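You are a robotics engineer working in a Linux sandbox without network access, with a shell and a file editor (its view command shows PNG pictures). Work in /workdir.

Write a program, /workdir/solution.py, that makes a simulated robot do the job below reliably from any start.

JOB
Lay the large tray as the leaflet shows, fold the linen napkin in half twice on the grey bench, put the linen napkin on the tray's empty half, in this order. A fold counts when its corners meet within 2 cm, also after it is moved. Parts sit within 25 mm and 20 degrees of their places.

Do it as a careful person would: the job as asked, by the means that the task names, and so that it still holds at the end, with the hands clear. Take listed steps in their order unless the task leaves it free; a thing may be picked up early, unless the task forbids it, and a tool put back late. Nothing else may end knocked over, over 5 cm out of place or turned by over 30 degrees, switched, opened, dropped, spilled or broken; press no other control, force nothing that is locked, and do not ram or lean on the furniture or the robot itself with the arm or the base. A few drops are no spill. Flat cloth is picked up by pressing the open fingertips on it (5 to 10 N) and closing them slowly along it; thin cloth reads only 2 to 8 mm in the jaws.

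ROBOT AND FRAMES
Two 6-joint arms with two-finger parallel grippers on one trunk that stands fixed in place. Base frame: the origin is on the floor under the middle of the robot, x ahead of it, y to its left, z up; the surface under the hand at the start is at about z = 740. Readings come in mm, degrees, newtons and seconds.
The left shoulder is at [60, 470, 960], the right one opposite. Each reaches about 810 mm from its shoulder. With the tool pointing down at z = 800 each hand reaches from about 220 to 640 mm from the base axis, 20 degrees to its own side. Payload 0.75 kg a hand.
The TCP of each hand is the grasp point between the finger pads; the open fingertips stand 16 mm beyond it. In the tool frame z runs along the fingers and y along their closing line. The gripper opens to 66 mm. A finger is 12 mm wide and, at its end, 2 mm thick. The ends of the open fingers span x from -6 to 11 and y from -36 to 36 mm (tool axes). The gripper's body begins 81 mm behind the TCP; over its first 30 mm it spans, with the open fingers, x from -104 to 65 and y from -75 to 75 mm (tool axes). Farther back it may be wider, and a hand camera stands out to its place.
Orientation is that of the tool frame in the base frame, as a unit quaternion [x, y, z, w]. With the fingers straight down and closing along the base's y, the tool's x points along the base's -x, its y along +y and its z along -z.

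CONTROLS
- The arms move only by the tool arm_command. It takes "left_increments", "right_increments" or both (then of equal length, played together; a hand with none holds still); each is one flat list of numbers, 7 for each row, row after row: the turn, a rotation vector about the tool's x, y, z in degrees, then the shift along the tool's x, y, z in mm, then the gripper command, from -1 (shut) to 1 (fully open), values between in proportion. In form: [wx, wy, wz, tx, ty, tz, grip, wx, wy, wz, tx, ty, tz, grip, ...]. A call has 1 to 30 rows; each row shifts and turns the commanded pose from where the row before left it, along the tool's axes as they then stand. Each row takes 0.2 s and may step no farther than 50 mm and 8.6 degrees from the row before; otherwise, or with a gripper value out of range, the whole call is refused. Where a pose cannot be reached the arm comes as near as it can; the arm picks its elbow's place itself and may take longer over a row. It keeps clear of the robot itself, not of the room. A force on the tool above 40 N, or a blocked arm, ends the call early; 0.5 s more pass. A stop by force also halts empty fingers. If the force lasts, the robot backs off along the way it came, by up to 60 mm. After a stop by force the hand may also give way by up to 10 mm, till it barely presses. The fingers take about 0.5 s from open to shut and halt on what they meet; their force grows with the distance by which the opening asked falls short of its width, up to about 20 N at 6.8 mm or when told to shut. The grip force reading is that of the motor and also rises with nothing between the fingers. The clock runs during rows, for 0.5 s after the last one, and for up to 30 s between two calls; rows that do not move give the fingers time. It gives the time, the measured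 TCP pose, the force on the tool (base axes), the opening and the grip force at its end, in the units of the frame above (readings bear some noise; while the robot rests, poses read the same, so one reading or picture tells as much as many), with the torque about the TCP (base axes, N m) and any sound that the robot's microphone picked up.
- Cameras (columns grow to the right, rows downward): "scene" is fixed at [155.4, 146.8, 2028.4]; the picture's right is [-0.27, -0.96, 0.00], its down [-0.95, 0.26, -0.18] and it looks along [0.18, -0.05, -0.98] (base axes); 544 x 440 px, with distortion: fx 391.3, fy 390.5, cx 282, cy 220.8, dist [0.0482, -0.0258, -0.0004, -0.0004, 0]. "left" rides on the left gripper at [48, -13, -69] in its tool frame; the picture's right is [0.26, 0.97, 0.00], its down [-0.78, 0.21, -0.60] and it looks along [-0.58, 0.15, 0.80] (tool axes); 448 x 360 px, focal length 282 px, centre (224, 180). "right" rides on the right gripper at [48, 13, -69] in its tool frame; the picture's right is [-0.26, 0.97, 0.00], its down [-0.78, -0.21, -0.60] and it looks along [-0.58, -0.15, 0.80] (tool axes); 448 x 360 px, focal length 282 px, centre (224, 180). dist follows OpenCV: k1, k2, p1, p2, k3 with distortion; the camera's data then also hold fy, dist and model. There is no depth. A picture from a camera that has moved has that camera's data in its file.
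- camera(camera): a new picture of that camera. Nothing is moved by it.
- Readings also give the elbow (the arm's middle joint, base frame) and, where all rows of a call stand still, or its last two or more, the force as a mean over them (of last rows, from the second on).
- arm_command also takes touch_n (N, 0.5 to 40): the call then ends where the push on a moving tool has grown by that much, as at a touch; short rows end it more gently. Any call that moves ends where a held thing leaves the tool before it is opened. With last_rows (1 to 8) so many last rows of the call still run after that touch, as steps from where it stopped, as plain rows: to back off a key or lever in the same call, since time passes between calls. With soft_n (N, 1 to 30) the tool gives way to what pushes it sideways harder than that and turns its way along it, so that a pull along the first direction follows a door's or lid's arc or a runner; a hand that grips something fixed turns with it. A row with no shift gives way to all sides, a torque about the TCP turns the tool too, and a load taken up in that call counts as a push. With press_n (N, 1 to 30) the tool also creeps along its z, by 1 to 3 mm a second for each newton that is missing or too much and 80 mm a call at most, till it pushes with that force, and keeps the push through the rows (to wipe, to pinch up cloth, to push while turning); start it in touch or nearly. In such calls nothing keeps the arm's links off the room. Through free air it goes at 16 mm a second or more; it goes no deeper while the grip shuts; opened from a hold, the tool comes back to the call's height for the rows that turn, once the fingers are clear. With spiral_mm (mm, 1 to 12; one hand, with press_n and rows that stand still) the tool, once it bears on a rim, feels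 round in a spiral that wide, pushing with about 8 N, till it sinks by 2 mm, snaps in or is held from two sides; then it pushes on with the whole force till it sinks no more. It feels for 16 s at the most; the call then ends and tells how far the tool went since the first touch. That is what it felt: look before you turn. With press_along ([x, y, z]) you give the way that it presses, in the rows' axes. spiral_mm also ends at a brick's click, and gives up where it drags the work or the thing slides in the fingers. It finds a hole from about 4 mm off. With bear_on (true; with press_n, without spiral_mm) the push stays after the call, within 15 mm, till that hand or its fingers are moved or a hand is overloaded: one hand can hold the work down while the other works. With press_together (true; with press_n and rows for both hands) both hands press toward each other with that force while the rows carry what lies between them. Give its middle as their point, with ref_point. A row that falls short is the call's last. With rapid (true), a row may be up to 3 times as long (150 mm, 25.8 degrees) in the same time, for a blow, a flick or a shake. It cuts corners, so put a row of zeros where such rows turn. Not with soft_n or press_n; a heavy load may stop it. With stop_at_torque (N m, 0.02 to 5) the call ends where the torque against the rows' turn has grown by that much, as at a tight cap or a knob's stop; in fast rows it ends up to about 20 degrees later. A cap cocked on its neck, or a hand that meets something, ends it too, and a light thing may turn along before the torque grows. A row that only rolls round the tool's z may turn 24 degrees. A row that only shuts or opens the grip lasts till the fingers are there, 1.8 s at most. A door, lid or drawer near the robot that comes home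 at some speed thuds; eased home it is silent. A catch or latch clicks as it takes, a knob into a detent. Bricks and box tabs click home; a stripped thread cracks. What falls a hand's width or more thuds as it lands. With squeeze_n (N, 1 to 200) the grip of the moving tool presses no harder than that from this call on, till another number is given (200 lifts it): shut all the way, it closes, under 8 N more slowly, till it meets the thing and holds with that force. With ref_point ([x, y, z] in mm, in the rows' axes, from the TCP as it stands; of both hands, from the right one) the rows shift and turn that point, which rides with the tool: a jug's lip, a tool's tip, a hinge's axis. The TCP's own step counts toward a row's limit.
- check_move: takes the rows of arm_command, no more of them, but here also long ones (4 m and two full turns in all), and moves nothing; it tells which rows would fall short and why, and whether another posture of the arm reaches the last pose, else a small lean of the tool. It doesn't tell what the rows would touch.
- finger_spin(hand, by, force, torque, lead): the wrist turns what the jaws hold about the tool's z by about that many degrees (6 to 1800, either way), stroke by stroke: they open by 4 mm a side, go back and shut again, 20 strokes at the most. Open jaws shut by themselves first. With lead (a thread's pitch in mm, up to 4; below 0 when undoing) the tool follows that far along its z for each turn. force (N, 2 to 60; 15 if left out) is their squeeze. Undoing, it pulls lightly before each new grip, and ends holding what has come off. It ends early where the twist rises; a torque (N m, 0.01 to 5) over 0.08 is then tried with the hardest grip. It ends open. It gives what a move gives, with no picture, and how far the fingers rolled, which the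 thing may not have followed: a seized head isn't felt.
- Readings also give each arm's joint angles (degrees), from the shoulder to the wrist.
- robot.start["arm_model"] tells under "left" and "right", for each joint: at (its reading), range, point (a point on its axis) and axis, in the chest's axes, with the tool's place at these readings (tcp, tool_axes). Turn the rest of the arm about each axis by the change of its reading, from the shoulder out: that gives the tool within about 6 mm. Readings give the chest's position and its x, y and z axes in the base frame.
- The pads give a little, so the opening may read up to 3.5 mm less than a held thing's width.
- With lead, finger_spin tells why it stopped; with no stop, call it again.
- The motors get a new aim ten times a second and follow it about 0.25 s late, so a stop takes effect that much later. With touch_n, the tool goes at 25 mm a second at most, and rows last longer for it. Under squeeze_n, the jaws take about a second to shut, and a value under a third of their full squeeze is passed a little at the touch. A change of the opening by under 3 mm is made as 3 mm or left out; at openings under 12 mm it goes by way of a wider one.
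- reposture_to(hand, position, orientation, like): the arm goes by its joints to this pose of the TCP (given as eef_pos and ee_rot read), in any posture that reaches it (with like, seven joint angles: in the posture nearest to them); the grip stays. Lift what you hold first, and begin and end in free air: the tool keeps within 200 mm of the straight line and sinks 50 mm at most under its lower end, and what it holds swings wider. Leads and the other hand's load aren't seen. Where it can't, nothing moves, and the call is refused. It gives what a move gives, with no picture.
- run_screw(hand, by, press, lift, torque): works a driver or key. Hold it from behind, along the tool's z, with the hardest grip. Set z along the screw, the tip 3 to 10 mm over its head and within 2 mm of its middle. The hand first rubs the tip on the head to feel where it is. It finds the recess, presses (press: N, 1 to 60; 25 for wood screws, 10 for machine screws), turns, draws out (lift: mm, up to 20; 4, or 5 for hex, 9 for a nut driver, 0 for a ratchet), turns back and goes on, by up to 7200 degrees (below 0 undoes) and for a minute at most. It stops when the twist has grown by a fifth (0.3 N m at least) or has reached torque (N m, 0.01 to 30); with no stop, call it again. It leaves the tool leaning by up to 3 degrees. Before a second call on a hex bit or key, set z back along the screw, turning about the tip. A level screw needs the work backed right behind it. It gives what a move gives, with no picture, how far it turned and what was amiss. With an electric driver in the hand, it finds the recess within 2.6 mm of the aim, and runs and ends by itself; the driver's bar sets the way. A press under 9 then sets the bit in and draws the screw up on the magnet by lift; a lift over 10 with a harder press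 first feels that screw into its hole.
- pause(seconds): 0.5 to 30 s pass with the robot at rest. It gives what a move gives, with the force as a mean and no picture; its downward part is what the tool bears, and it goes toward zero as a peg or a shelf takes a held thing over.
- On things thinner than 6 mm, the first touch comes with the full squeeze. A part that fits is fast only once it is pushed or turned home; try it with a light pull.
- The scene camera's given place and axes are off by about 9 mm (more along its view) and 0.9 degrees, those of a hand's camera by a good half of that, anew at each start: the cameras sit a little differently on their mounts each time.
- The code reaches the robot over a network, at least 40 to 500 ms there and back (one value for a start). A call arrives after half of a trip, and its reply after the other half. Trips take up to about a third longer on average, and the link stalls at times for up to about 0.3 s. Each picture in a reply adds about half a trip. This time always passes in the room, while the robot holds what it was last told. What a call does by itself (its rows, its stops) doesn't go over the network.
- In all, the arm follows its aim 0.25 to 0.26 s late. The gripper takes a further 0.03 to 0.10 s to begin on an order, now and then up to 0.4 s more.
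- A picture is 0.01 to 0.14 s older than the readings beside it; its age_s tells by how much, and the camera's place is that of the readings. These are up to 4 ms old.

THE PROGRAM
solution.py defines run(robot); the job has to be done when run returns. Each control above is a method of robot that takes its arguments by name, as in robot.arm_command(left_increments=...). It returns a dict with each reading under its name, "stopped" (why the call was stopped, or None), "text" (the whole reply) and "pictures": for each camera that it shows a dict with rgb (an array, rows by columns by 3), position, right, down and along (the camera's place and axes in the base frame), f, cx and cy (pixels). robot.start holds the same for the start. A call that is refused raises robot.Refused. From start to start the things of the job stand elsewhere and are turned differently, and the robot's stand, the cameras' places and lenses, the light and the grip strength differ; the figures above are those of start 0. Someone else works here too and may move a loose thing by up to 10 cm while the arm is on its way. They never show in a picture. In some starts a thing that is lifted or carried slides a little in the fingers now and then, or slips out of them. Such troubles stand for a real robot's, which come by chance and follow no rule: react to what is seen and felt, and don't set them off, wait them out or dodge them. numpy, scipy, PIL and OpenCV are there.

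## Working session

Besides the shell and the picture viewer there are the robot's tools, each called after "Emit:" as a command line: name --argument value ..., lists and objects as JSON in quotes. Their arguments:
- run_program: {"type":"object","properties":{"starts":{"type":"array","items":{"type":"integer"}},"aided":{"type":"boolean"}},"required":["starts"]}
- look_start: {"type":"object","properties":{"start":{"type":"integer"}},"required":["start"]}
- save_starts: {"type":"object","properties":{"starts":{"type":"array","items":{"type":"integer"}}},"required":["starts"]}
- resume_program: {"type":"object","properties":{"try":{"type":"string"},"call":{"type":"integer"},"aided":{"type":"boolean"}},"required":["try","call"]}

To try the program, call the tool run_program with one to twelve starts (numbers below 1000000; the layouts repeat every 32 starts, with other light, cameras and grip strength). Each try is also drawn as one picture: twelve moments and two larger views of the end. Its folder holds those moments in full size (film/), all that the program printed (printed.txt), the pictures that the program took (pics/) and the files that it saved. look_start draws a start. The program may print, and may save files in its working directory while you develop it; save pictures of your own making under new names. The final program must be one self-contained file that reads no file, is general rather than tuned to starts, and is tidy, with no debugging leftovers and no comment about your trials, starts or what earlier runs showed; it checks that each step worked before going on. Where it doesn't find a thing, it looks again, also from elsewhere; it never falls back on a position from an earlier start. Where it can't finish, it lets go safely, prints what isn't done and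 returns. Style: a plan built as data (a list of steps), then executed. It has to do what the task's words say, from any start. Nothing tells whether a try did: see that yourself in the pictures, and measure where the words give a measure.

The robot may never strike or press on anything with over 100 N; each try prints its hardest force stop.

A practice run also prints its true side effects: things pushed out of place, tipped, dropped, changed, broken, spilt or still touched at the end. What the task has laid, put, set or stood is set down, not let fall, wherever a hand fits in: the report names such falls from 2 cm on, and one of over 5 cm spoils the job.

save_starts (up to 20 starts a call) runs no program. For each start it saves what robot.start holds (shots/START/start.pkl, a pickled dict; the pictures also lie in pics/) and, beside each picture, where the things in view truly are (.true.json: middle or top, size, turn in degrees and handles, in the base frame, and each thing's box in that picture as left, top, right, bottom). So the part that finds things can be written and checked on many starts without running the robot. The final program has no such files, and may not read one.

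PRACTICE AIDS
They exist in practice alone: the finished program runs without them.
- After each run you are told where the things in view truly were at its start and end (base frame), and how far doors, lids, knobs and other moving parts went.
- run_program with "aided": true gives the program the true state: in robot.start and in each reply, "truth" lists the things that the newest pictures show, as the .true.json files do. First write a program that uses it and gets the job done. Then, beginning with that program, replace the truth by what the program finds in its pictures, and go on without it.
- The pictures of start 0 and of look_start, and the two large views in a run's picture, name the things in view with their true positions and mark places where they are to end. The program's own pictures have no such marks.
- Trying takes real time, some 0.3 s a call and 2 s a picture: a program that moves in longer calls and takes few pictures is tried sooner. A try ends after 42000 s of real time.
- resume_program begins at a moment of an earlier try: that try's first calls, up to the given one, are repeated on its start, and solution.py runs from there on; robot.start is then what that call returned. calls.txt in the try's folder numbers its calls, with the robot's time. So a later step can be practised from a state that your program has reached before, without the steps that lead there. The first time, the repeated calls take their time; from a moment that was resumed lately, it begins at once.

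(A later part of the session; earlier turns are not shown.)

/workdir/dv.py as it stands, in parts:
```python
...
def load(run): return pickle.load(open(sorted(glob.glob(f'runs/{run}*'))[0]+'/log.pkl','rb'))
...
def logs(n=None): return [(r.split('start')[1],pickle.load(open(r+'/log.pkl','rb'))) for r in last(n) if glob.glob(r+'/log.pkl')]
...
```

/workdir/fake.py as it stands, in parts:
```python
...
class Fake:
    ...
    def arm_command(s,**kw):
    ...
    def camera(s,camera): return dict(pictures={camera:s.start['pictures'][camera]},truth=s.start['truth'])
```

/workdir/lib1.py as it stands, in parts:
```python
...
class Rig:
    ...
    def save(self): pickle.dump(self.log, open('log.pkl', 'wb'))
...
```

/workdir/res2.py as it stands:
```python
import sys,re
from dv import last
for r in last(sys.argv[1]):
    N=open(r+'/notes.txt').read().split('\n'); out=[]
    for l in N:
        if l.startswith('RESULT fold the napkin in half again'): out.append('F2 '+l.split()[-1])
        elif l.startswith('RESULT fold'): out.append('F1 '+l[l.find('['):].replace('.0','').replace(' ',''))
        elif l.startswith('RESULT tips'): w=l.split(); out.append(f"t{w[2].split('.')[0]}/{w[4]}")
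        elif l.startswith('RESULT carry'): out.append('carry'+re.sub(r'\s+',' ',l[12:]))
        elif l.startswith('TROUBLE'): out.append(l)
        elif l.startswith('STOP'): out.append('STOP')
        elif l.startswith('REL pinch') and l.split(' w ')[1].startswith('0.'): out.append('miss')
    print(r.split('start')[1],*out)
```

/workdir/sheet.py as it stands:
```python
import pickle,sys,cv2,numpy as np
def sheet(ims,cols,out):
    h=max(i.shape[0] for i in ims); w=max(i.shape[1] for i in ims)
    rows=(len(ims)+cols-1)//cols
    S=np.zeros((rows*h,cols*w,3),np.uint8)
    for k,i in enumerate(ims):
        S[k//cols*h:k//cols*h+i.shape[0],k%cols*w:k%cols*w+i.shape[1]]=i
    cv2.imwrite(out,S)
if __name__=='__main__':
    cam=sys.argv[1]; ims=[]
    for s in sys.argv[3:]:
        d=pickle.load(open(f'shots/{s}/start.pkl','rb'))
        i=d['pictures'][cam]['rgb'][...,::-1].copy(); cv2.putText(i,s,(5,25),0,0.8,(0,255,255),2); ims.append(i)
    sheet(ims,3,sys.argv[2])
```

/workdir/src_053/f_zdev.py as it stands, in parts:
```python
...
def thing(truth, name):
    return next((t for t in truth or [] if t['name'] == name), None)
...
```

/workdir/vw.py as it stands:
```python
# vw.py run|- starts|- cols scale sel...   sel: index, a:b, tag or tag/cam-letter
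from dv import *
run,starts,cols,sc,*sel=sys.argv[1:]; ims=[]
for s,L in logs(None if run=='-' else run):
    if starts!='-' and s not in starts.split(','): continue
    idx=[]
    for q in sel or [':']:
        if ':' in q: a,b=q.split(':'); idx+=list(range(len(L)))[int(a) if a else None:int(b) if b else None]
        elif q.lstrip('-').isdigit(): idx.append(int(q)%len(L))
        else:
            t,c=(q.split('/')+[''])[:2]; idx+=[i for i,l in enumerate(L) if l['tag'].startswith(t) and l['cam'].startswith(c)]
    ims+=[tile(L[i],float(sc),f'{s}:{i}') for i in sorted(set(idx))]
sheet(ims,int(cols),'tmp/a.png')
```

```bash
cd /workdir; python3 res2.py 053 | cut -c1-220; sed -n '/RESULT lay the sugar/,$p' runs/053_start335/notes.txt | cut -c1-200 | head -70
```

```text
320 F1 [15,5,5,15] F2 19 t4/19 carry [ 7.3 -4.3 0. ] -2.63 t6/19
321 STOP F1 [2,9,9,2] F2 15 t4/15 carry [ 7.6 -0.1 0. ] -14.15 t4/20
322 F1 [8,6,6,8] F2 16 t18/16 t8/6 carry [-7.5 -2.4 0. ] -9.88 t12/9
323 F1 [4,5,5,4] F2 16 t2/16 carry [ 1. -8.4 0. ] -13.84 t14/18
324 F1 [6,4,4,6] F2 17 t19/17 t9/7 carry [-2.8 -0.7 0. ] -6.26 t6/17
325 F1 [7,5,5,7] F2 15 t6/15 carry [-4.3 -2.6 0. ] -8.24 t11/15
326 F1 [5,15,15,5] F2 18 t17/18 t12/9 carry [-7.1 2.8 0. ] -4.92 t14/10
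327 F1 [14,9,9,14] F2 34 t16/34 t19/26 t2/19 carry [-15. -12.1 0. ] 7.48 t15/15
332 F1 [4,6,6,4] F2 16 t5/16 carry [-8.3 -2.2 0. ] -0.39 t7/12
333 F1 [2,3,3,2] F2 26 t29/26 t13/9 carry [-5.2 -2.2 0. ] 1.0 t12/14
334 F1 [14,4,4,14] F2 22 t23/22 t18/11 t18/10 carry [ 4.9 -4. 0. ] -3.93 t18/10
335 STOP TROUBLE fold the napkin in half the napkin cannot be made out anywhere
RESULT lay the sugar sachet in front of the saucer 300.8 
pic 52 right locate napkin None
see napkin 0.25 [444.5  22.1 740. ] 2.78
pic 53 right locate napkin None
see napkin 0.29 [441.5  12.3 740. ] 7.15
pic 54 right locate napkin None
see napkin 0.35 [440.7  24.3 740. ] 8.4
pic 55 scene locate napkin None
see napkin 0.44 [447.   16.8 740. ] 4.34
pic 56 right locate napkin None
see napkin 0.38 [438.8  23.2 740. ] 9.65
pic 57 right locate napkin None
see napkin 0.22 [ 602.2 -303.8  748. ] -4.41
pic 58 right locate napkin None
see napkin 0.37 [ 841.8 -348.8  740. ] -14.72
pic 59 left locate napkin None
see napkin 0.22 [ 850.8 -188.2  740. ] -5.04
pic 60 left locate napkin None
see napkin 0.11 [892. 186. 740.] 38.09
pic 61 left locate napkin None
see napkin 0.26 [381.  171.8 740. ] -0.35
TROUBLE fold the napkin in half the napkin cannot be made out anywhere
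pic 62 scene final None
```

```bash
cd /workdir && sed -n '/RESULT find the things/,/RESULT lay the sugar/p' runs/053_start335/notes.txt | grep -v '^see\|^ERR' | cut -c1-200 | head -90; python3 - <<'E'
from dv import *
for s,L in logs('053'):
    if s=='335':
        prev=None
        for i,l in enumerate(L):
            n=thing(l['truth'],'linen napkin')
            if n and n['own_corners']!=prev: print(i,l['tag'],A(n['own_corners']).astype(int).tolist(),n['lies_open']); prev=n['own_corners']
E
```

```text
RESULT find the things on the bench 69.7 
pic 17 left locate saucer None
bring saucer [415.6 283.8 740. ] 0.0 goal [ 479.2 -399.9  748. ] off 686.58 0.0
passing -14.74 -12.84 0.0 0.0
passing 16.9 10.79 0.0 0.0
plan saucer left [410.  20. 740.] 0.0 ease 10.79 tool [-0.0, -0.77, -0.64] [-0.0, -0.77, -0.64]
pic 18 left hover saucer None
hover saucer 0.23 [-1.9 -3.8  0. ]
arrived saucer [ 0.9  0.4 -0.2]
pic 19 left shut None
shut l t=91.9 pos [416.3 350.7 766.7] lag [-3.7 -0.9 -5.9] [ 0.   0.7 -0.1] F [-0.5  1.2  3.8] w 6.0 g 32.4 stop None
pic 20 left over None
over l t=96.8 pos [409.5  92.3 799.3] lag [-0.3 -0.7 -6.2] [0.3 0.5 0.1] F [-6.   4.3  2.3] w 4.7 g 31.6 stop None
pic 21 left down None
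down l t=99.1 pos [412.8  86.1 772. ] lag [-1.  -0.3 -6.6] [ 0.5  0.3 -0.1] F [-6.   5.1  4.7] w 4.6 g 32.2 stop None
pic 22 right locate saucer None
bring saucer [410.    9.4 740. ] 0.0 goal [ 479.2 -399.9  748. ] off 415.07 0.0
passing 8.17 8.17 0.0 0.0
plan saucer right [ 479.2 -399.9  748. ] 0 ease 8.17 tool [-0.17, 0.65, -0.74] [-0.17, 0.65, -0.74]
pic 23 right hover saucer None
hover saucer 0.42 [-6.2  3.8  0. ]
arrived saucer [ 0.2 -0.7 -0.9]
pic 24 right shut None
shut r t=130.2 pos [427.1 -51.1 767.4] lag [-1.3 -0.7 -7.5] [-0.2  0.4 -0.2] F [-7.6 -6.9  5. ] w 7.4 g 32.2 stop None
STOP 134.9 stopped in row 7 (right hand): the held thing left the tool; the commanded pose is now the measured one [('right', [442.0, -160.0, 803.0], [-2.0, -1.0, 2.0])]
pic 25 right over None
over r t=134.9 pos [ 441.7 -160.1  803.4] lag [-0.2 -1.2 -5.6] [-0.1  0.6  0. ] F [-2.3 -0.7  1.5] w 0.0 g 24.4 stop stopped in row 7 (right hand): the held thing left the tool; the commanded pose is 
pic 26 right locate saucer None
bring saucer [411.  -35.1 740. ] 0.0 goal [ 479.2 -399.9  748. ] off 371.05 0.0
passing 8.17 8.17 0.0 0.0
plan saucer right [ 479.2 -399.9  748. ] 0 ease 8.17 tool [-0.17, 0.65, -0.74] [-0.17, 0.65, -0.74]
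pic 27 right hover saucer None
hover saucer 0.28 [0.6 0.  0. ]
arrived saucer [0.2 1.3 0.5]
pic 28 right shut None
shut r t=157.7 pos [427.3 -94.8 765.2] lag [-0.2  0.6 -3.6] [ 0.   0.4 -0.5] F [-8.3 -5.7  6.1] w 7.7 g 32.4 stop None
pic 29 right over None
over r t=165.6 pos [ 496.9 -462.1  803.9] lag [-1.3 -1.1 -5.3] [0.2 0.7 0. ] F [-12.1   5.    2.6] w 4.8 g 32.2 stop None
pic 30 right down None
down r t=168.6 pos [ 496.1 -461.4  778.1] lag [0.5 0.5 4.8] [-0.4 -0.5  0.1] F [10.8 -4.7 -1.9] w 6.7 g 32.2 stop None
pic 31 right locate saucer None
pic 32 right locate tray None
bring saucer [ 476.8 -393.6  748. ] 0 goal [ 479.8 -399.6  748. ] off 6.74 0.0
RESULT set the saucer on the tray 180.5 
pic 33 left locate cup None
handle 0.62 86.0 True
bring saucer [ 476.8 -393.6  748. ] 0 goal [ 479.8 -399.6  748. ] off 6.74 0.0
bring cup [698.2 175.4 740. ] 86.0 goal [ 476.8 -393.6  752. ] off 610.59 94.38
passing -6.24 -6.98 -50.0 0.0
passing 14.07 11.85 0.0 0.0
plan cup left [410.  20. 740.] 86.0 ease 11.85 tool [0.52, -0.32, -0.79] [0.52, -0.32, -0.79]
pic 34 left hover cup None
hover cup 0.37 [ 1.1 -1.5  0. ]
arrived cup [1.2 0.9 0.3]
pic 35 left shut None
shut l t=199.1 pos [663.4 144.6 794.4] lag [-1.4  0.1 -7.4] [ 0.1  0.3 -0.2] F [-14.3   7.8   3. ] w 6.1 g 32.0 stop None
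pic 36 left over None
over l t=206.6 pos [375.   -6.2 848. ] lag [-0.6 -0.8  7.9] [-0.5 -0.4 -0. ] F [ 0.8 -0.5 -7. ] w 5.9 g 31.8 stop None
touch [ 1.5  3.7 54.1] [-0.1 -0.5 -1.3] 1 stopped in row 1 (left hand): the force on the tool changed by as much as was asked; the commanded pose now lies on the row's line, as far along as the tool g
pic 37 left down None
down l t=211.2 pos [374.  -14.4 802. ] lag [ -3.5   3.3 -11.3] [ 1.   0.6 -0.3] F [ 0.4 -1.3  0.6] w 5.9 g 31.8 stop None
pic 38 right locate cup None
handle 0.8 86.0 True
bring saucer [ 476.8 -393.6  748. ] 0 goal [ 479.8 -399.6  748. ] off 6.74 0.0
bring cup [417.5  15.5 740. ] 86.0 goal [ 476.8 -393.6  752. ] off 413.39 94.38
passing 14.61 9.52 0.0 0.0
plan cup right [ 476.8 -393.6  752. ] 180.38 ease 9.52 tool [0.22, -0.02, -0.97] [-0.0, 0.22, -0.97]
pic 39 right hover cup None
hover cup 0.19 [-2.6  1.5  0. ]
arrived cup [-0.7  1.   3.6]
pic 40 right shut None
shut r t=238.1 pos [370.4  20.2 797.8] lag [-0.4 -3.2 -8.3] [-1.1  0.4  0.1] F [-1.1 -0.7  3.3] w 3.7 g 32.3 stop None
pic 41 right over None
over r t=245.5 pos [ 473.9 -439.   866.6] lag [ 0.4 -1.4 -4.7] [-0.1  0.6  0.1] F [-9.7  1.1 -2.8] w 3.5 g 32.1 stop None
touch [-0.8 -0.   9.3] [-1.4  0.1 -1.6] 0 stopped in row 11 (right hand): the force on the tool changed by as much as was asked; the commanded pose now lies on the row's line, as far along as the tool
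touch [ 0.8 -0.4  9. ] [ 1.9 -0.2 -1.5] 1 stopped in row 3 (right hand): the force on the tool changed by as much as was asked; the commanded pose now lies on the row's line, as far along as the tool 
touch [ 0.9 -0.6  9. ] [-0.9 -0.1  7.6] 2 stopped in row 4 (right hand): the force on the tool changed by as much as was asked; the commanded pose now lies on the row's line, as far along as the tool 
pic 42 right down None
down r t=251.4 pos [ 478.  -441.8  816. ] lag [-4.6  0.9 -8.2] [-0.1  1.1  0.3] F [-0.9 -0.1  7.6] w 3.5 g 32.2 stop stopped in row 4 (right hand): the force on the tool changed by as much as was aske
pic 43 right locate cup None
handle 0.94 -170.0 True
pic 44 right locate tray None
hover saucer 0.57 [0.6 0.6 0. ]
bring saucer [ 476.8 -393.6  748. ] 0 goal [ 480.7 -399.6  748. ] off 7.18 0.0
bring cup [ 475.2 -390.2  755. ] -170.0 goal [ 476.8 -393.6  752. ] off 3.69 9.62
RESULT set the cup on the saucer 262.4 
pic 45 right locate sugar sachet None
bring saucer [ 476.8 -393.6  748. ] 0 goal [ 480.7 -399.6  748. ] off 7.18 0.0
bring cup [ 475.2 -390.2  755. ] -170.0 goal [ 476.8 -393.6  752. ] off 3.69 9.62
bring sugar sachet [ 622.9 -113.   740. ] 3.0 goal [ 359.8 -398.4  748. ] off 388.17 87.38
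0  [[305, 185, 740], [315, -95, 740], [595, -85, 740], [585, 195, 740]] 1.0
20 over [[313, 25, 760], [326, -153, 740], [601, -105, 740], [529, 86, 740]] 0.63
21 down [[312, 13, 760], [327, -155, 740], [601, -109, 740], [532, 83, 740]] 0.62
22 locate saucer [[310, 14, 752], [327, -155, 740], [601, -109, 740], [532, 83, 740]] 0.62
24 shut [[309, 15, 752], [326, -155, 740], [601, -109, 740], [532, 84, 740]] 0.62
25 over [[309, 10, 755], [326, -154, 740], [601, -109, 740], [536, 78, 740]] 0.61
28 shut [[310, 12, 755], [326, -154, 740], [601, -109, 740], [535, 82, 740]] 0.62
29 over [[309, 12, 754], [327, -155, 740], [600, -108, 740], [533, 82, 740]] 0.62
38 locate cup [[311, 14, 754], [327, -155, 740], [601, -110, 740], [535, 82, 740]] 0.62
41 over [[311, 14, 754], [327, -154, 740], [601, -110, 740], [535, 82, 740]] 0.62
47 shut [[311, 14, 753], [327, -154, 740], [601, -110, 740], [535, 82, 740]] 0.62
48 over [[311, 14, 754], [326, -154, 740], [599, -110, 740], [535, 82, 740]] 0.62
```

View /workdir/runs/053_start335/film.png

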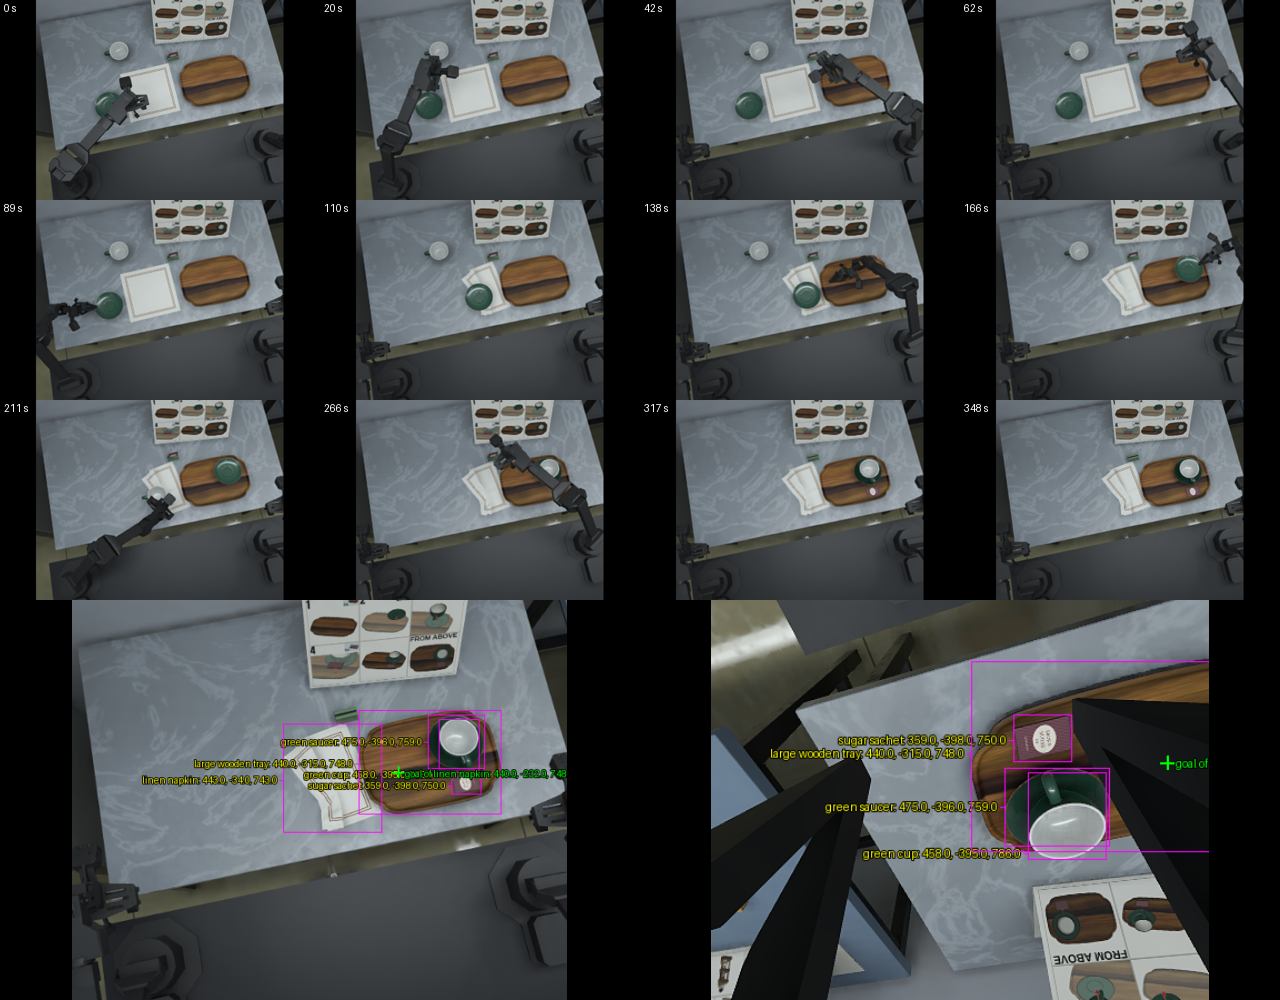

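```bash
cd /workdir && python3 vw.py 053 335 4 1 19 20 21 24 25 28 29 30; cat src/e_dishes.py; python3 - <<'E'
from dv import *
for s,L in logs('053'):
    for i,l in enumerate(L):
        n=thing(l['truth'],'green saucer')
        if n and l['tag']=='over' and n['centre'][2]>762: print(s,i,l['cam'],n['centre'],n.get('tilt'),n.get('foot_top_z'))
E
```

```text
# Laying the tray

def lower(rig, arm, pose, touch):
    """Takes a held thing down to the pose, or as far as it goes; a single stop may be just the joints' friction."""
    stalls = 0
    while stalls < 2:
        before = arm.pose[0]
        if not rig.follow({arm: [pose]}, step=6, swing=2.5, rest=2, touch_n=touch):
            break
        stalls = stalls + 1 if np.linalg.norm(arm.pose[0] - pose[0]) > np.linalg.norm(before - pose[0]) - 3 else 0
        note("touch", arm.pose[0] - pose[0], arm.force, stalls, rig.reply["stopped"])  # dev


def hold_eases(arm, thing, holds, centre, yaws, blocks):
    """The ease of each hold (second axis) on a thing at this centre with each heading (first axis)."""
    return ease(arm, *in_frame(holds, centre, yaws[:, None, None]), blocks, thing.parting).min(-1)


class Transfer:
    """One hand's way of taking a thing to a place."""

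    def __init__(self, arm, thing, goal, yaws, blocks):
        self.arm, self.thing, self.goal, self.start = arm, thing, goal, (thing.centre, thing.yaw)
        (taken, liking), (laid, _) = thing.holds(), thing.holds(laid=True)
        taking = hold_eases(arm, thing, taken, thing.centre, vec(thing.yaw), blocks)
        putting = hold_eases(arm, thing, laid, goal, yaws, blocks)
        ends, turns = np.minimum(taking, putting), wrap(yaws - thing.yaw)
        merit = (np.minimum(taking, ENOUGH) + np.minimum(putting, ENOUGH)) / 2 + liking - np.abs(turns)[:, None] / 120
        promising = np.argsort(-merit - np.minimum(ends, 5), axis=None)[:24]
        pick, detour, bulge = combos(promising, (0, 1), range(-150, 151, 50))
        yaw, hold = np.unravel_index(pick.astype(int), merit.shape)
        turns = turns[yaw] - 360 * detour * np.sign(turns[yaw])
        t = np.linspace(0, 1, 13)[:, None, None]
        across = np.cross(Z, polar(heading(goal - thing.centre)))
        centres = thing.centre + (goal - X * thing.dock - thing.centre) * t + across * bulge[:, None] * 4 * t * (1 - t)
        lifted, lowered = [[part[hold, 3] for part in poses] for poses in (taken, laid)]
        swing = turn_of(np.swapaxes(lifted[1], 1, 2) @ lowered[1])
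        carried = lifted[0] + (lowered[0] - lifted[0]) * t, lifted[1] @ np.array([turn(swing * share) for share in t])
        way = in_frame(carried, centres, thing.yaw + turns * t[..., 0])
        passed = [block for block in blocks
                  if block.top > BENCH_Z + 20 and block.beside(np.array([thing.centre, goal])).min() > 0]
        room = [(block.beside(centres[1:-1]).min(0) - thing.girth + 4) / 2 for block in passed]
        passing = np.min([ease(arm, *way, blocks, thing.parting).min(0), *room], axis=0)
        smooth = np.abs(np.diff(arm.joints(*way), axis=0)).max((0, 2)) < 45
        eases = np.where(smooth, np.minimum(ends[yaw, hold], passing), -99)
        rating = np.minimum(eases, 6) + np.minimum(passing, 12) / 2 + merit[yaw, hold] - detour - np.abs(bulge) / 100
        best = rating.argmax()
        note("passing", passing[best], ends[yaw, hold][best], bulge[best], detour[best])  # dev
        self.ease, self.yaw = eases[best], yaws[yaw[best]]
        self.taking = list(zip(*in_frame([part[hold[best]] for part in taken], *self.start)))
        self.way = list(zip(*[part[:, best] for part in way]))
        self.putting = list(zip(*in_frame([part[hold[best]] for part in laid], goal, self.yaw)))

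    def approach(self, table, sure):
        """Brings the hand up to the thing for a last look, and draws back if the thing has left its place."""
        rig, arm, thing = table.rig, self.arm, self.thing
        table.send(arm, self.taking[0], thing.opening)
        rig.follow({arm: self.taking[:thing.last_look + 1]}, step=20, rest=2)
        TAG[0] = "hover " + thing.name  # dev
        there = thing.still_there(rig.look(arm)) or sure
        if not there:
            rig.follow({arm: self.taking[:1]}, step=20)
        return there

    def run(self, rig):
        """Goes on from the approach; whatever happens, it ends with an empty hand above the bench."""
        arm, thing = self.arm, self.thing
        (hover, near, hold, lifted), (clear, away, laid, _) = self.taking, self.putting
        stopped = (rig.follow({arm: [near]}, step=20) or rig.follow({arm: [hold]}, step=7)
                   or np.linalg.norm(arm.pose[0] - hold[0]) > 11)
        note("arrived", thing.name, arm.pose[0] - hold[0])  # dev
        if not stopped:
            rig.jaws([arm], 0, rest=4, squeeze_n=thing.squeeze)
        snap(rig, "shut", arm.name); show(rig, "shut", arm)  # dev
        if stopped or not thing.widths[0] < arm.width < thing.widths[1]:
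            return self.let_go(rig, near, hover)
        thing.standing = False
        stopped = (rig.follow({arm: [lifted]}, step=9, swing=3, rest=0)
                   or rig.follow({arm: self.way[1:]}, step=22, swing=5))
        snap(rig, "over", arm.name); show(rig, "over", arm)  # dev
        if stopped:
            position, axes = arm.pose
            thing.centre = at_height(position, BENCH_Z)
            if arm.width > thing.widths[0] and arm.grip_force > 2:
                lower(rig, arm, (at_height(position, hold[0][2]), axes), thing.touch)
            return self.let_go(rig, (arm.pose[0] - axes[:, 2] * 25, axes), (position - axes[:, 2] * 50 + Z * 30, axes))
        lower(rig, arm, laid, thing.touch)
        snap(rig, "down", arm.name); show(rig, "down", arm)  # dev
        thing.centre, thing.yaw = self.goal, self.yaw
        return self.let_go(rig, away, clear)

    def let_go(self, rig, *poses):
        rig.jaws([self.arm], self.thing.parting, squeeze_n=200)
        rig.follow({self.arm: poses[:1]}, step=8, rest=0)
        rig.follow({self.arm: poses[1:]}, step=20, rest=0)


def plan_transfer(table, thing, goal, yaw, direct):
    """The transfer that takes a thing to its goal or, if no hand does that well, to where the other takes over."""
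    rig, blocks = table.rig, table.blocks(thing)
    yaws = yaw + np.arange(0, 360, thing.symmetry)
    giver, taker = (min(rig.arms, key=lambda arm: gap(arm.shoulder, point)) for point in (thing.centre, goal))
    best = Transfer(taker, thing, goal, yaws, blocks)
    rating = best.ease + 4.5 * (direct or giver is taker)
    holds, turns = thing.holds(laid=True)[0], thing.yaw + np.arange(0, 360, 30)
    at_goal = np.minimum(hold_eases(taker, thing, holds, goal, yaws, blocks).max(0) + 3, ENOUGH)
    for spot in table.free_spots(thing):
        if rating > 5:
            break
        onward = np.minimum(hold_eases(taker, thing, holds, spot, turns, blocks), at_goal).max(1)
        if onward.max() > rating:
            first = Transfer(giver, thing, spot, turns[onward > onward.max() - 1], blocks)
            if min(first.ease, onward.max()) > rating:
                best, rating = first, min(first.ease, onward.max())
    if best.ease < 0:
        raise Trouble(f"no hand can take the {thing.name} from where it is")
    return best


def first_amiss(table, parts, leeway):
    """The first of the parts, given as (thing, its place), that is not seen to sit at its place, and that place."""
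    *earlier, (latest, _) = parts
    table.locate(latest)
    view = table.locate(table.tray) if table.level(latest, latest.centre) > BENCH_Z else None
    for thing, place in earlier:
        if view and not thing.still_there(view):
            table.locate(thing)
    for thing, place in parts:
        if not thing.sits(*place(table), leeway if thing is latest else max(leeway, 6)):
            return thing, *place(table)
    return None


def lay(table, *parts):
    """Sets the last of the parts at its place, and corrects it and the earlier ones till all are seen to sit right."""
    rig, cup, doubted, relayed = table.rig, table.cup, None, {table.sachet}
    for attempt in range(12):
        amiss = first_amiss(table, parts, np.clip(attempt - 3, 0, 6))
        if not amiss:
            return
        thing, goal, yaw = amiss
        if thing is table.saucer and gap(cup.centre, thing.centre) < 110:
            aside = max(table.tray.spot(-85, 0), *table.free_spots(cup), key=lambda spot: gap(spot, thing.centre) > 145)
            thing, goal, yaw = cup, aside, cup.yaw
        transfer = plan_transfer(table, thing, goal, yaw, thing in relayed)
        note("plan", thing.name, transfer.arm.name, transfer.goal, transfer.yaw, "ease", transfer.ease, "tool", transfer.taking[2][1][:, 2].round(2).tolist(), transfer.putting[2][1][:, 2].round(2).tolist())  # dev
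        if transfer.approach(table, doubted is not None and gap(doubted, thing.centre) < 4):
            transfer.run(rig)
            doubted = None
            relayed |= set() if transfer.goal is goal else {thing}
        else:
            doubted = thing.centre
        if thing is not parts[-1][0]:
            table.locate(thing)
    raise Trouble(f"the {thing.name} does not sit at its place")
320 23 left [329.0, 157.0, 794.0] 4 [776.0, 811.0]
320 28 right [430.0, -494.0, 801.0] 1 [788.0, 814.0]
321 22 left [426.0, -3.0, 787.0] 3 [772.0, 803.0]
321 27 right [480.0, -492.0, 804.0] 4 [789.0, 820.0]
322 20 left [410.0, 20.0, 786.0] 1 [773.0, 798.0]
322 25 right [475.0, -393.0, 803.0] 2 [790.0, 817.0]
323 20 left [392.0, -91.0, 787.0] 1 [774.0, 800.0]
323 26 right [427.0, -251.0, 806.0] 2 [792.0, 819.0]
324 22 left [390.0, 92.0, 794.0] 1 [782.0, 807.0]
324 27 right [474.0, -543.0, 797.0] 4 [780.0, 814.0]
325 20 left [428.0, 1.0, 788.0] 1 [775.0, 800.0]
325 25 right [428.0, -443.0, 803.0] 2 [789.0, 818.0]
326 20 right [476.0, -542.0, 798.0] 2 [784.0, 812.0]
327 22 left [354.0, 59.0, 796.0] 0 [784.0, 807.0]
327 27 right [475.0, -591.0, 800.0] 3 [784.0, 816.0]
332 20 right [476.0, -540.0, 792.0] 3 [776.0, 808.0]
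333 20 right [478.0, -538.0, 794.0] 4 [777.0, 812.0]
334 20 left [334.0, 151.0, 794.0] 2 [781.0, 807.0]
334 25 right [423.0, -493.0, 800.0] 3 [783.0, 817.0]
335 20 left [407.0, 10.0, 788.0] 1 [776.0, 800.0]
335 29 right [476.0, -392.0, 798.0] 2 [784.0, 811.0]
```

View /workdir/tmp/a.png

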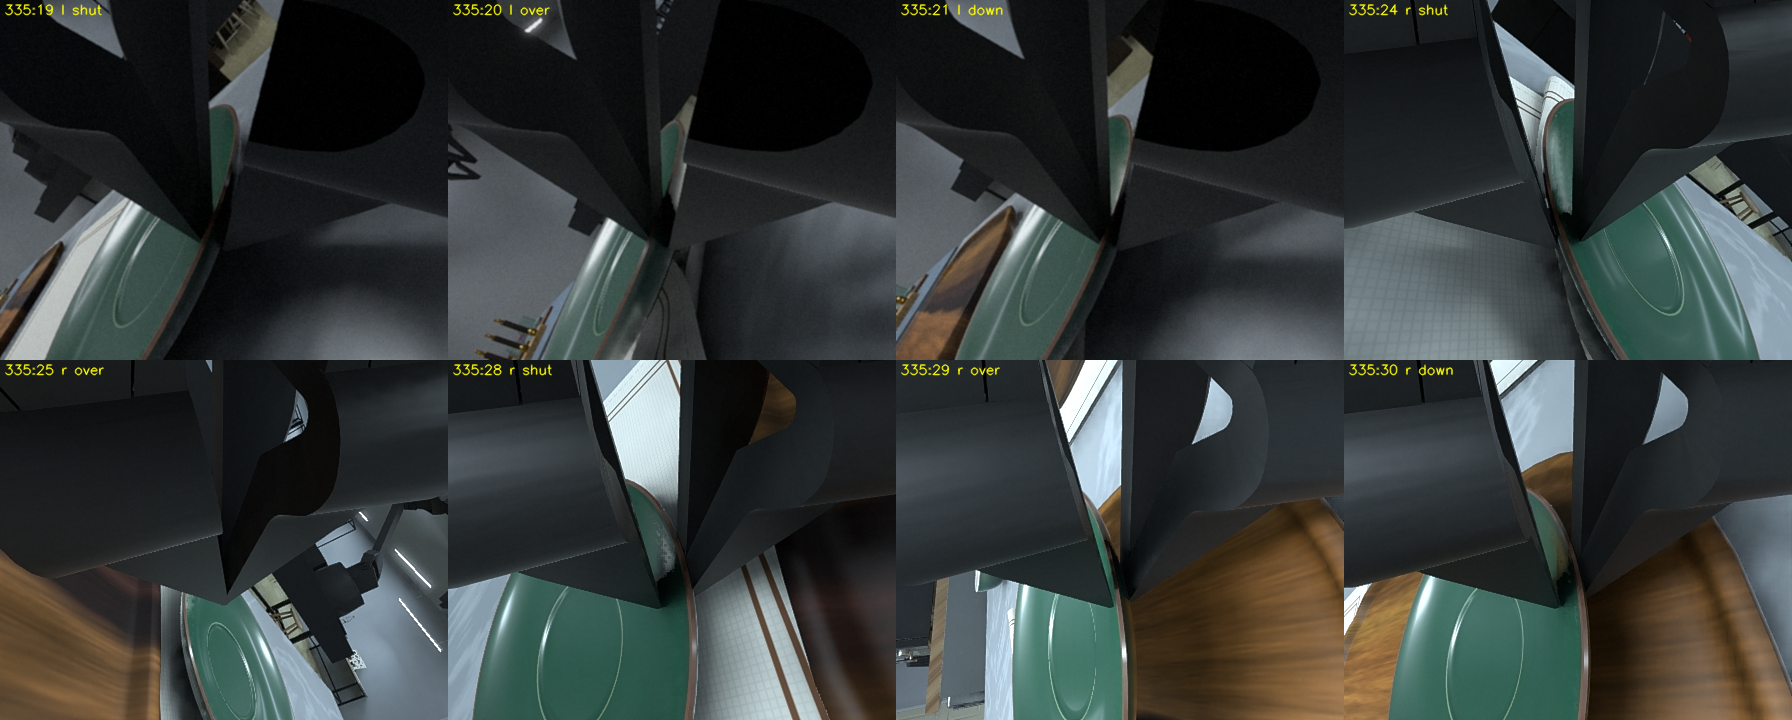

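```bash
cd /workdir && awk '$2>86 && $2<101' runs/053_start335/calls.txt | cut -c1-150; python3 - <<'E'
from dv import *
for s,L in logs('053'):
    if s=='335':
        for i in (17,18,19,20,21):
            n=thing(L[i]['truth'],'green saucer'); print(i,L[i]['tag'],n['centre'],n.get('tilt'),n.get('foot_top_z'))
        C=pickle.load(open('runs/053_start335/calls.pkl','rb'))
        for c in C:
            if 86<c['reply']['time_s']<101: print(c['reply']['time_s'],c['reply']['left_eef_pos'],c['reply']['left_ee_rot'],c['reply']['left_width'],c['reply']['left_contact_force'],c['reply']['stopped'], c['reply'].get('sound'))
E
```

```text
39 87.1 s arm_command
40 87.2 s camera
41 88.8 s arm_command
42 90.2 s arm_command
43 91.9 s arm_command
44 92.0 s camera
45 93.6 s arm_command
46 96.8 s arm_command
47 96.8 s camera
48 99.1 s arm_command
49 99.2 s camera
50 100.6 s arm_command
17 locate saucer [418.0, 281.0, 751.0] 0 [740.0, 761.0]
18 hover saucer [418.0, 281.0, 751.0] 0 [740.0, 761.0]
19 shut [417.0, 277.0, 753.0] 3 [737.0, 768.0]
20 over [407.0, 10.0, 788.0] 1 [776.0, 800.0]
21 down [410.0, 6.0, 754.0] 3 [738.0, 770.0]
87.1 [412.0, 398.4, 815.5] [0.91, -0.022, -0.001, 0.413] 30.0 [4.8, 0.5, -1.2] None None
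88.8 [413.7, 366.6, 762.8] [0.914, -0.024, 0.005, 0.405] 30.0 [-5.0, 1.2, 3.8] None None
90.2 [414.5, 349.4, 761.1] [0.912, -0.026, 0.006, 0.41] 30.0 [0.9, 1.2, 3.3] None None
91.9 [414.3, 349.3, 761.0] [0.912, -0.025, 0.005, 0.41] 6.0 [-0.1, 1.5, 3.8] None None
93.6 [412.6, 349.8, 798.3] [0.856, -0.02, 0.0, 0.516] 4.9 [-6.4, -1.1, 2.3] None None
96.8 [404.7, 90.2, 792.5] [0.86, -0.022, 0.003, 0.509] 4.7 [-6.0, 4.3, 2.3] None None
99.1 [409.2, 84.6, 766.3] [0.909, -0.024, 0.017, 0.416] 4.6 [-5.8, 5.7, 4.2] None None
100.6 [408.5, 84.3, 765.2] [0.91, -0.025, 0.015, 0.414] 24.5 [-4.9, 3.8, 3.5] None None
```

```bash
cd /workdir && cat > solution.py <<'E'
import numpy as np
from scipy.spatial.transform import Rotation
def run(robot):
    R=Rotation.from_quat(robot.start['left_ee_rot']).as_matrix()
    def show():
        r=robot.camera(camera='scene'); T={t['name']:t for t in r['truth']}
        s,n=T.get('green saucer'),T.get('linen napkin')
        print(s and (s['centre'],s.get('tilt'),s.get('foot_top_z')),n and (n['own_corners'],n['top_z']))
    show(); robot.camera(camera='right'); robot.camera(camera='left')
    for k in range(3):
        d=R.T@np.array([0,-20.,0])
        robot.arm_command(left_increments=[0,0,0,*d,-1]*2); show()
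E
```

```text
(no output)
```

Emit:
resume_program --try "053_start335" --call 45 --aided true

```text
start 335: the program ran to its end; ended at 97 s after 9 calls; force stops 0; side effects: guest tray saucer is still touched; picture: runs/054_start335/film.png
truly, at the start (base frame, mm): green saucer middle [418.0, 281.0, 751.0], turned 174.0 degrees; green cup middle [701.0, 187.0, 771.0], turned 86.0 degrees; sugar sachet middle [621.0, -116.0, 781.0], turned -87.0 degrees; linen napkin middle [450.0, 50.0, 740.0], its own corners [[305.0, 185.0, 740.0], [315.0, -95.0, 740.0], [595.0, -85.0, 740.0], [585.0, 195.0, 740.0]], 100% lying open; grey bench top [610.0, -50.0, 740.0], turned -90.0 degrees; tray's empty half top [440.0, -232.0, 748.0], turned -90.0 degrees
truly, at the end (base frame, mm): green saucer middle [417.0, 151.0, 794.0], turned 174.0 degrees; green cup middle [701.0, 187.0, 771.0], turned 86.0 degrees; sugar sachet middle [621.0, -116.0, 781.0], turned -87.0 degrees; linen napkin middle [437.0, 35.0, 749.0], its own corners [[334.0, 168.0, 740.0], [318.0, -108.0, 740.0], [595.0, -73.0, 740.0], [510.0, 192.0, 740.0]], 86% lying open; grey bench top [610.0, -50.0, 740.0], turned -90.0 degrees; tray's empty half top [440.0, -232.0, 748.0], turned -90.0 degrees; sugar holder middle [621.0, -116.0, 752.0], turned -87.0 degrees; large wooden tray middle [440.0, -315.0, 748.0], turned -90.0 degrees
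([417.0, 276.0, 797.0], 1, [784.0, 809.0]) ([[305.0, 185.0, 740.0], [315.0, -95.0, 740.0], [595.0, -85.0, 740.0], [585.0, 195.0, 740.0]], 740.0)
([421.0, 239.0, 798.0], 1, [786.0, 810.0]) ([[305.0, 185.0, 740.0], [315.0, -95.0, 740.0], [595.0, -85.0, 740.0], [585.0, 195.0, 740.0]], 740.0)
([420.0, 199.0, 797.0], 1, [785.0, 810.0]) ([[305.0, 185.0, 740.0], [315.0, -95.0, 740.0], [595.0, -85.0, 740.0], [585.0, 195.0, 740.0]], 740.0)
([417.0, 151.0, 792.0], 0, [781.0, 804.0]) ([[346.0, 169.0, 740.0], [317.0, -105.0, 740.0], [594.0, -73.0, 740.0], [508.0, 191.0, 740.0]], 799.0)
```

```bash
cd /workdir && ls runs/054_start335/pics/*.png && python3 - <<'E'
from PIL import Image
import glob
f=sorted(glob.glob('runs/054_start335/pics/*scene.png'))
ims=[Image.open(x).convert('RGB').crop((120,110,360,300)).resize((600,475),Image.LANCZOS) for x in f[-3:]]
W=Image.new('RGB',(1800,475))
for i,m in enumerate(ims): W.paste(m,(600*i,0))
W.save('tmp/a.png')
E
```

```text
runs/054_start335/pics/059_scene.png
runs/054_start335/pics/060_right.png
runs/054_start335/pics/061_left.png
runs/054_start335/pics/063_scene.png
runs/054_start335/pics/065_scene.png
runs/054_start335/pics/067_scene.png
```

View /workdir/tmp/a.png

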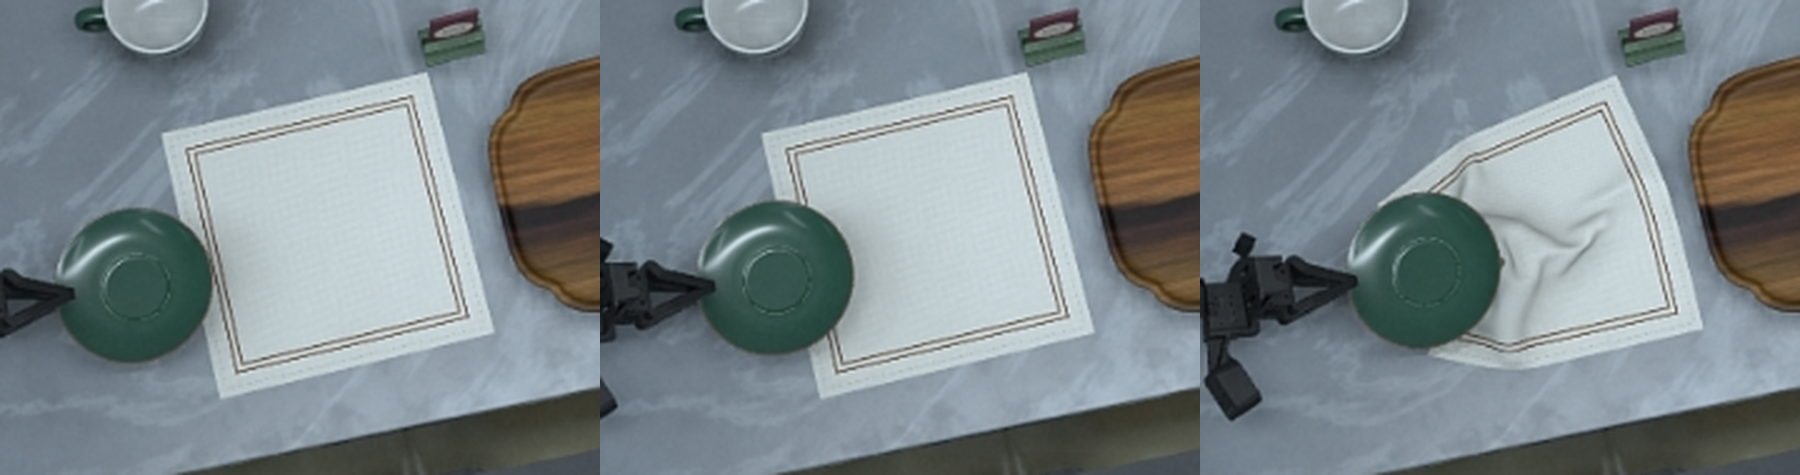

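View /workdir/runs/054_start335/film.png

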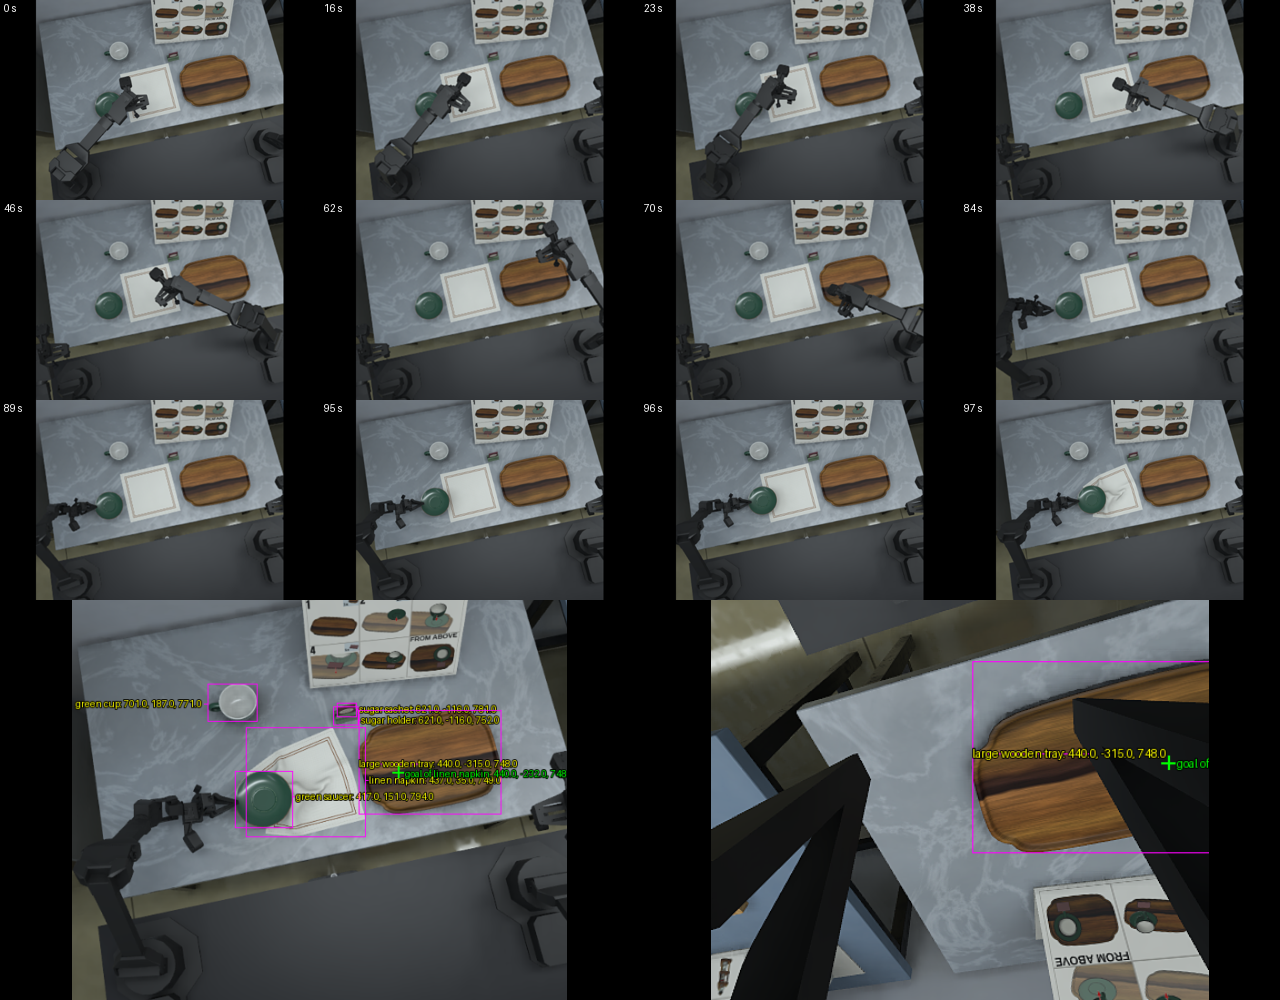

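```bash
cd /workdir && cat > solution.py <<'E'
import numpy as np
from scipy.spatial.transform import Rotation
def run(robot):
    R=Rotation.from_quat(robot.start['left_ee_rot']).as_matrix()
    def show():
        r=robot.camera(camera='scene'); T={t['name']:t for t in r['truth']}
        s,n=T.get('green saucer'),T.get('linen napkin')
        print(s and (s['centre'],s.get('tilt'),s.get('foot_top_z')),n and (n['centre'],n['top_z'],n['lies_open'],n['own_corners'][0][:2],n['own_corners'][3][:2]))
    def go(v,n=1):
        d=R.T@np.array(v,float); r=robot.arm_command(left_increments=[0,0,0,*d,-1]*n); print(r['time_s'],r['left_eef_pos'],end=' '); show()
    go([0,-20,0],4)
    for k in range(8): go([0,-6,0])
E
```

```text
(no output)
```

Emit:
resume_program --try "053_start335" --call 45 --aided true

```text
start 335: the program ran to its end; ended at 102 s after 18 calls; force stops 0; side effects: guest tray saucer is still touched; picture: runs/055_start335/film.png
truly, at the start (base frame, mm): green saucer middle [418.0, 281.0, 751.0], turned 174.0 degrees; green cup middle [701.0, 187.0, 771.0], turned 86.0 degrees; sugar sachet middle [621.0, -116.0, 781.0], turned -87.0 degrees; linen napkin middle [450.0, 50.0, 740.0], its own corners [[305.0, 185.0, 740.0], [315.0, -95.0, 740.0], [595.0, -85.0, 740.0], [585.0, 195.0, 740.0]], 100% lying open; grey bench top [610.0, -50.0, 740.0], turned -90.0 degrees; tray's empty half top [440.0, -232.0, 748.0], turned -90.0 degrees
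truly, at the end (base frame, mm): green saucer middle [416.0, 140.0, 792.0], turned 174.0 degrees; green cup middle [701.0, 187.0, 771.0], turned 86.0 degrees; sugar sachet middle [621.0, -116.0, 781.0], turned -87.0 degrees; linen napkin middle [450.0, 49.0, 740.0], its own corners [[305.0, 184.0, 740.0], [315.0, -96.0, 740.0], [595.0, -86.0, 740.0], [584.0, 194.0, 740.0]], 100% lying open; grey bench top [610.0, -50.0, 740.0], turned -90.0 degrees; tray's empty half top [440.0, -232.0, 748.0], turned -90.0 degrees; sugar holder middle [621.0, -116.0, 752.0], turned -87.0 degrees; large wooden tray middle [440.0, -315.0, 748.0], turned -90.0 degrees
95.0 [415.9, 273.7, 798.8] ([420.0, 199.0, 798.0], 1, [785.0, 810.0]) ([450.0, 50.0, 740.0], 740.0, 1.0, [305.0, 185.0], [585.0, 195.0])
95.8 [415.9, 267.6, 798.7] ([420.0, 194.0, 798.0], 1, [785.0, 810.0]) ([450.0, 50.0, 740.0], 740.0, 1.0, [305.0, 185.0], [585.0, 195.0])
96.7 [415.1, 261.1, 798.6] ([419.0, 176.0, 794.0], 2, [780.0, 808.0]) ([450.0, 49.0, 740.0], 740.0, 1.0, [305.0, 184.0], [584.0, 194.0])
97.5 [414.6, 255.0, 798.4] ([419.0, 170.0, 791.0], 1, [780.0, 803.0]) ([450.0, 49.0, 740.0], 740.0, 1.0, [305.0, 184.0], [584.0, 194.0])
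98.4 [413.4, 248.5, 798.2] ([417.0, 164.0, 791.0], 0, [780.0, 803.0]) ([450.0, 49.0, 740.0], 740.0, 1.0, [305.0, 184.0], [584.0, 194.0])
99.2 [413.0, 242.6, 798.4] ([417.0, 158.0, 791.0], 1, [780.0, 803.0]) ([450.0, 49.0, 740.0], 740.0, 1.0, [305.0, 184.0], [584.0, 194.0])
100.1 [411.8, 236.8, 798.3] ([415.0, 152.0, 791.0], 1, [779.0, 803.0]) ([450.0, 49.0, 740.0], 740.0, 1.0, [305.0, 184.0], [584.0, 194.0])
100.9 [411.6, 230.9, 798.4] ([415.0, 147.0, 791.0], 1, [780.0, 803.0]) ([450.0, 49.0, 740.0], 740.0, 1.0, [305.0, 184.0], [584.0, 194.0])
101.8 [412.3, 224.8, 798.8] ([416.0, 140.0, 792.0], 0, [780.0, 803.0]) ([450.0, 49.0, 740.0], 740.0, 1.0, [305.0, 184.0], [584.0, 194.0])
```

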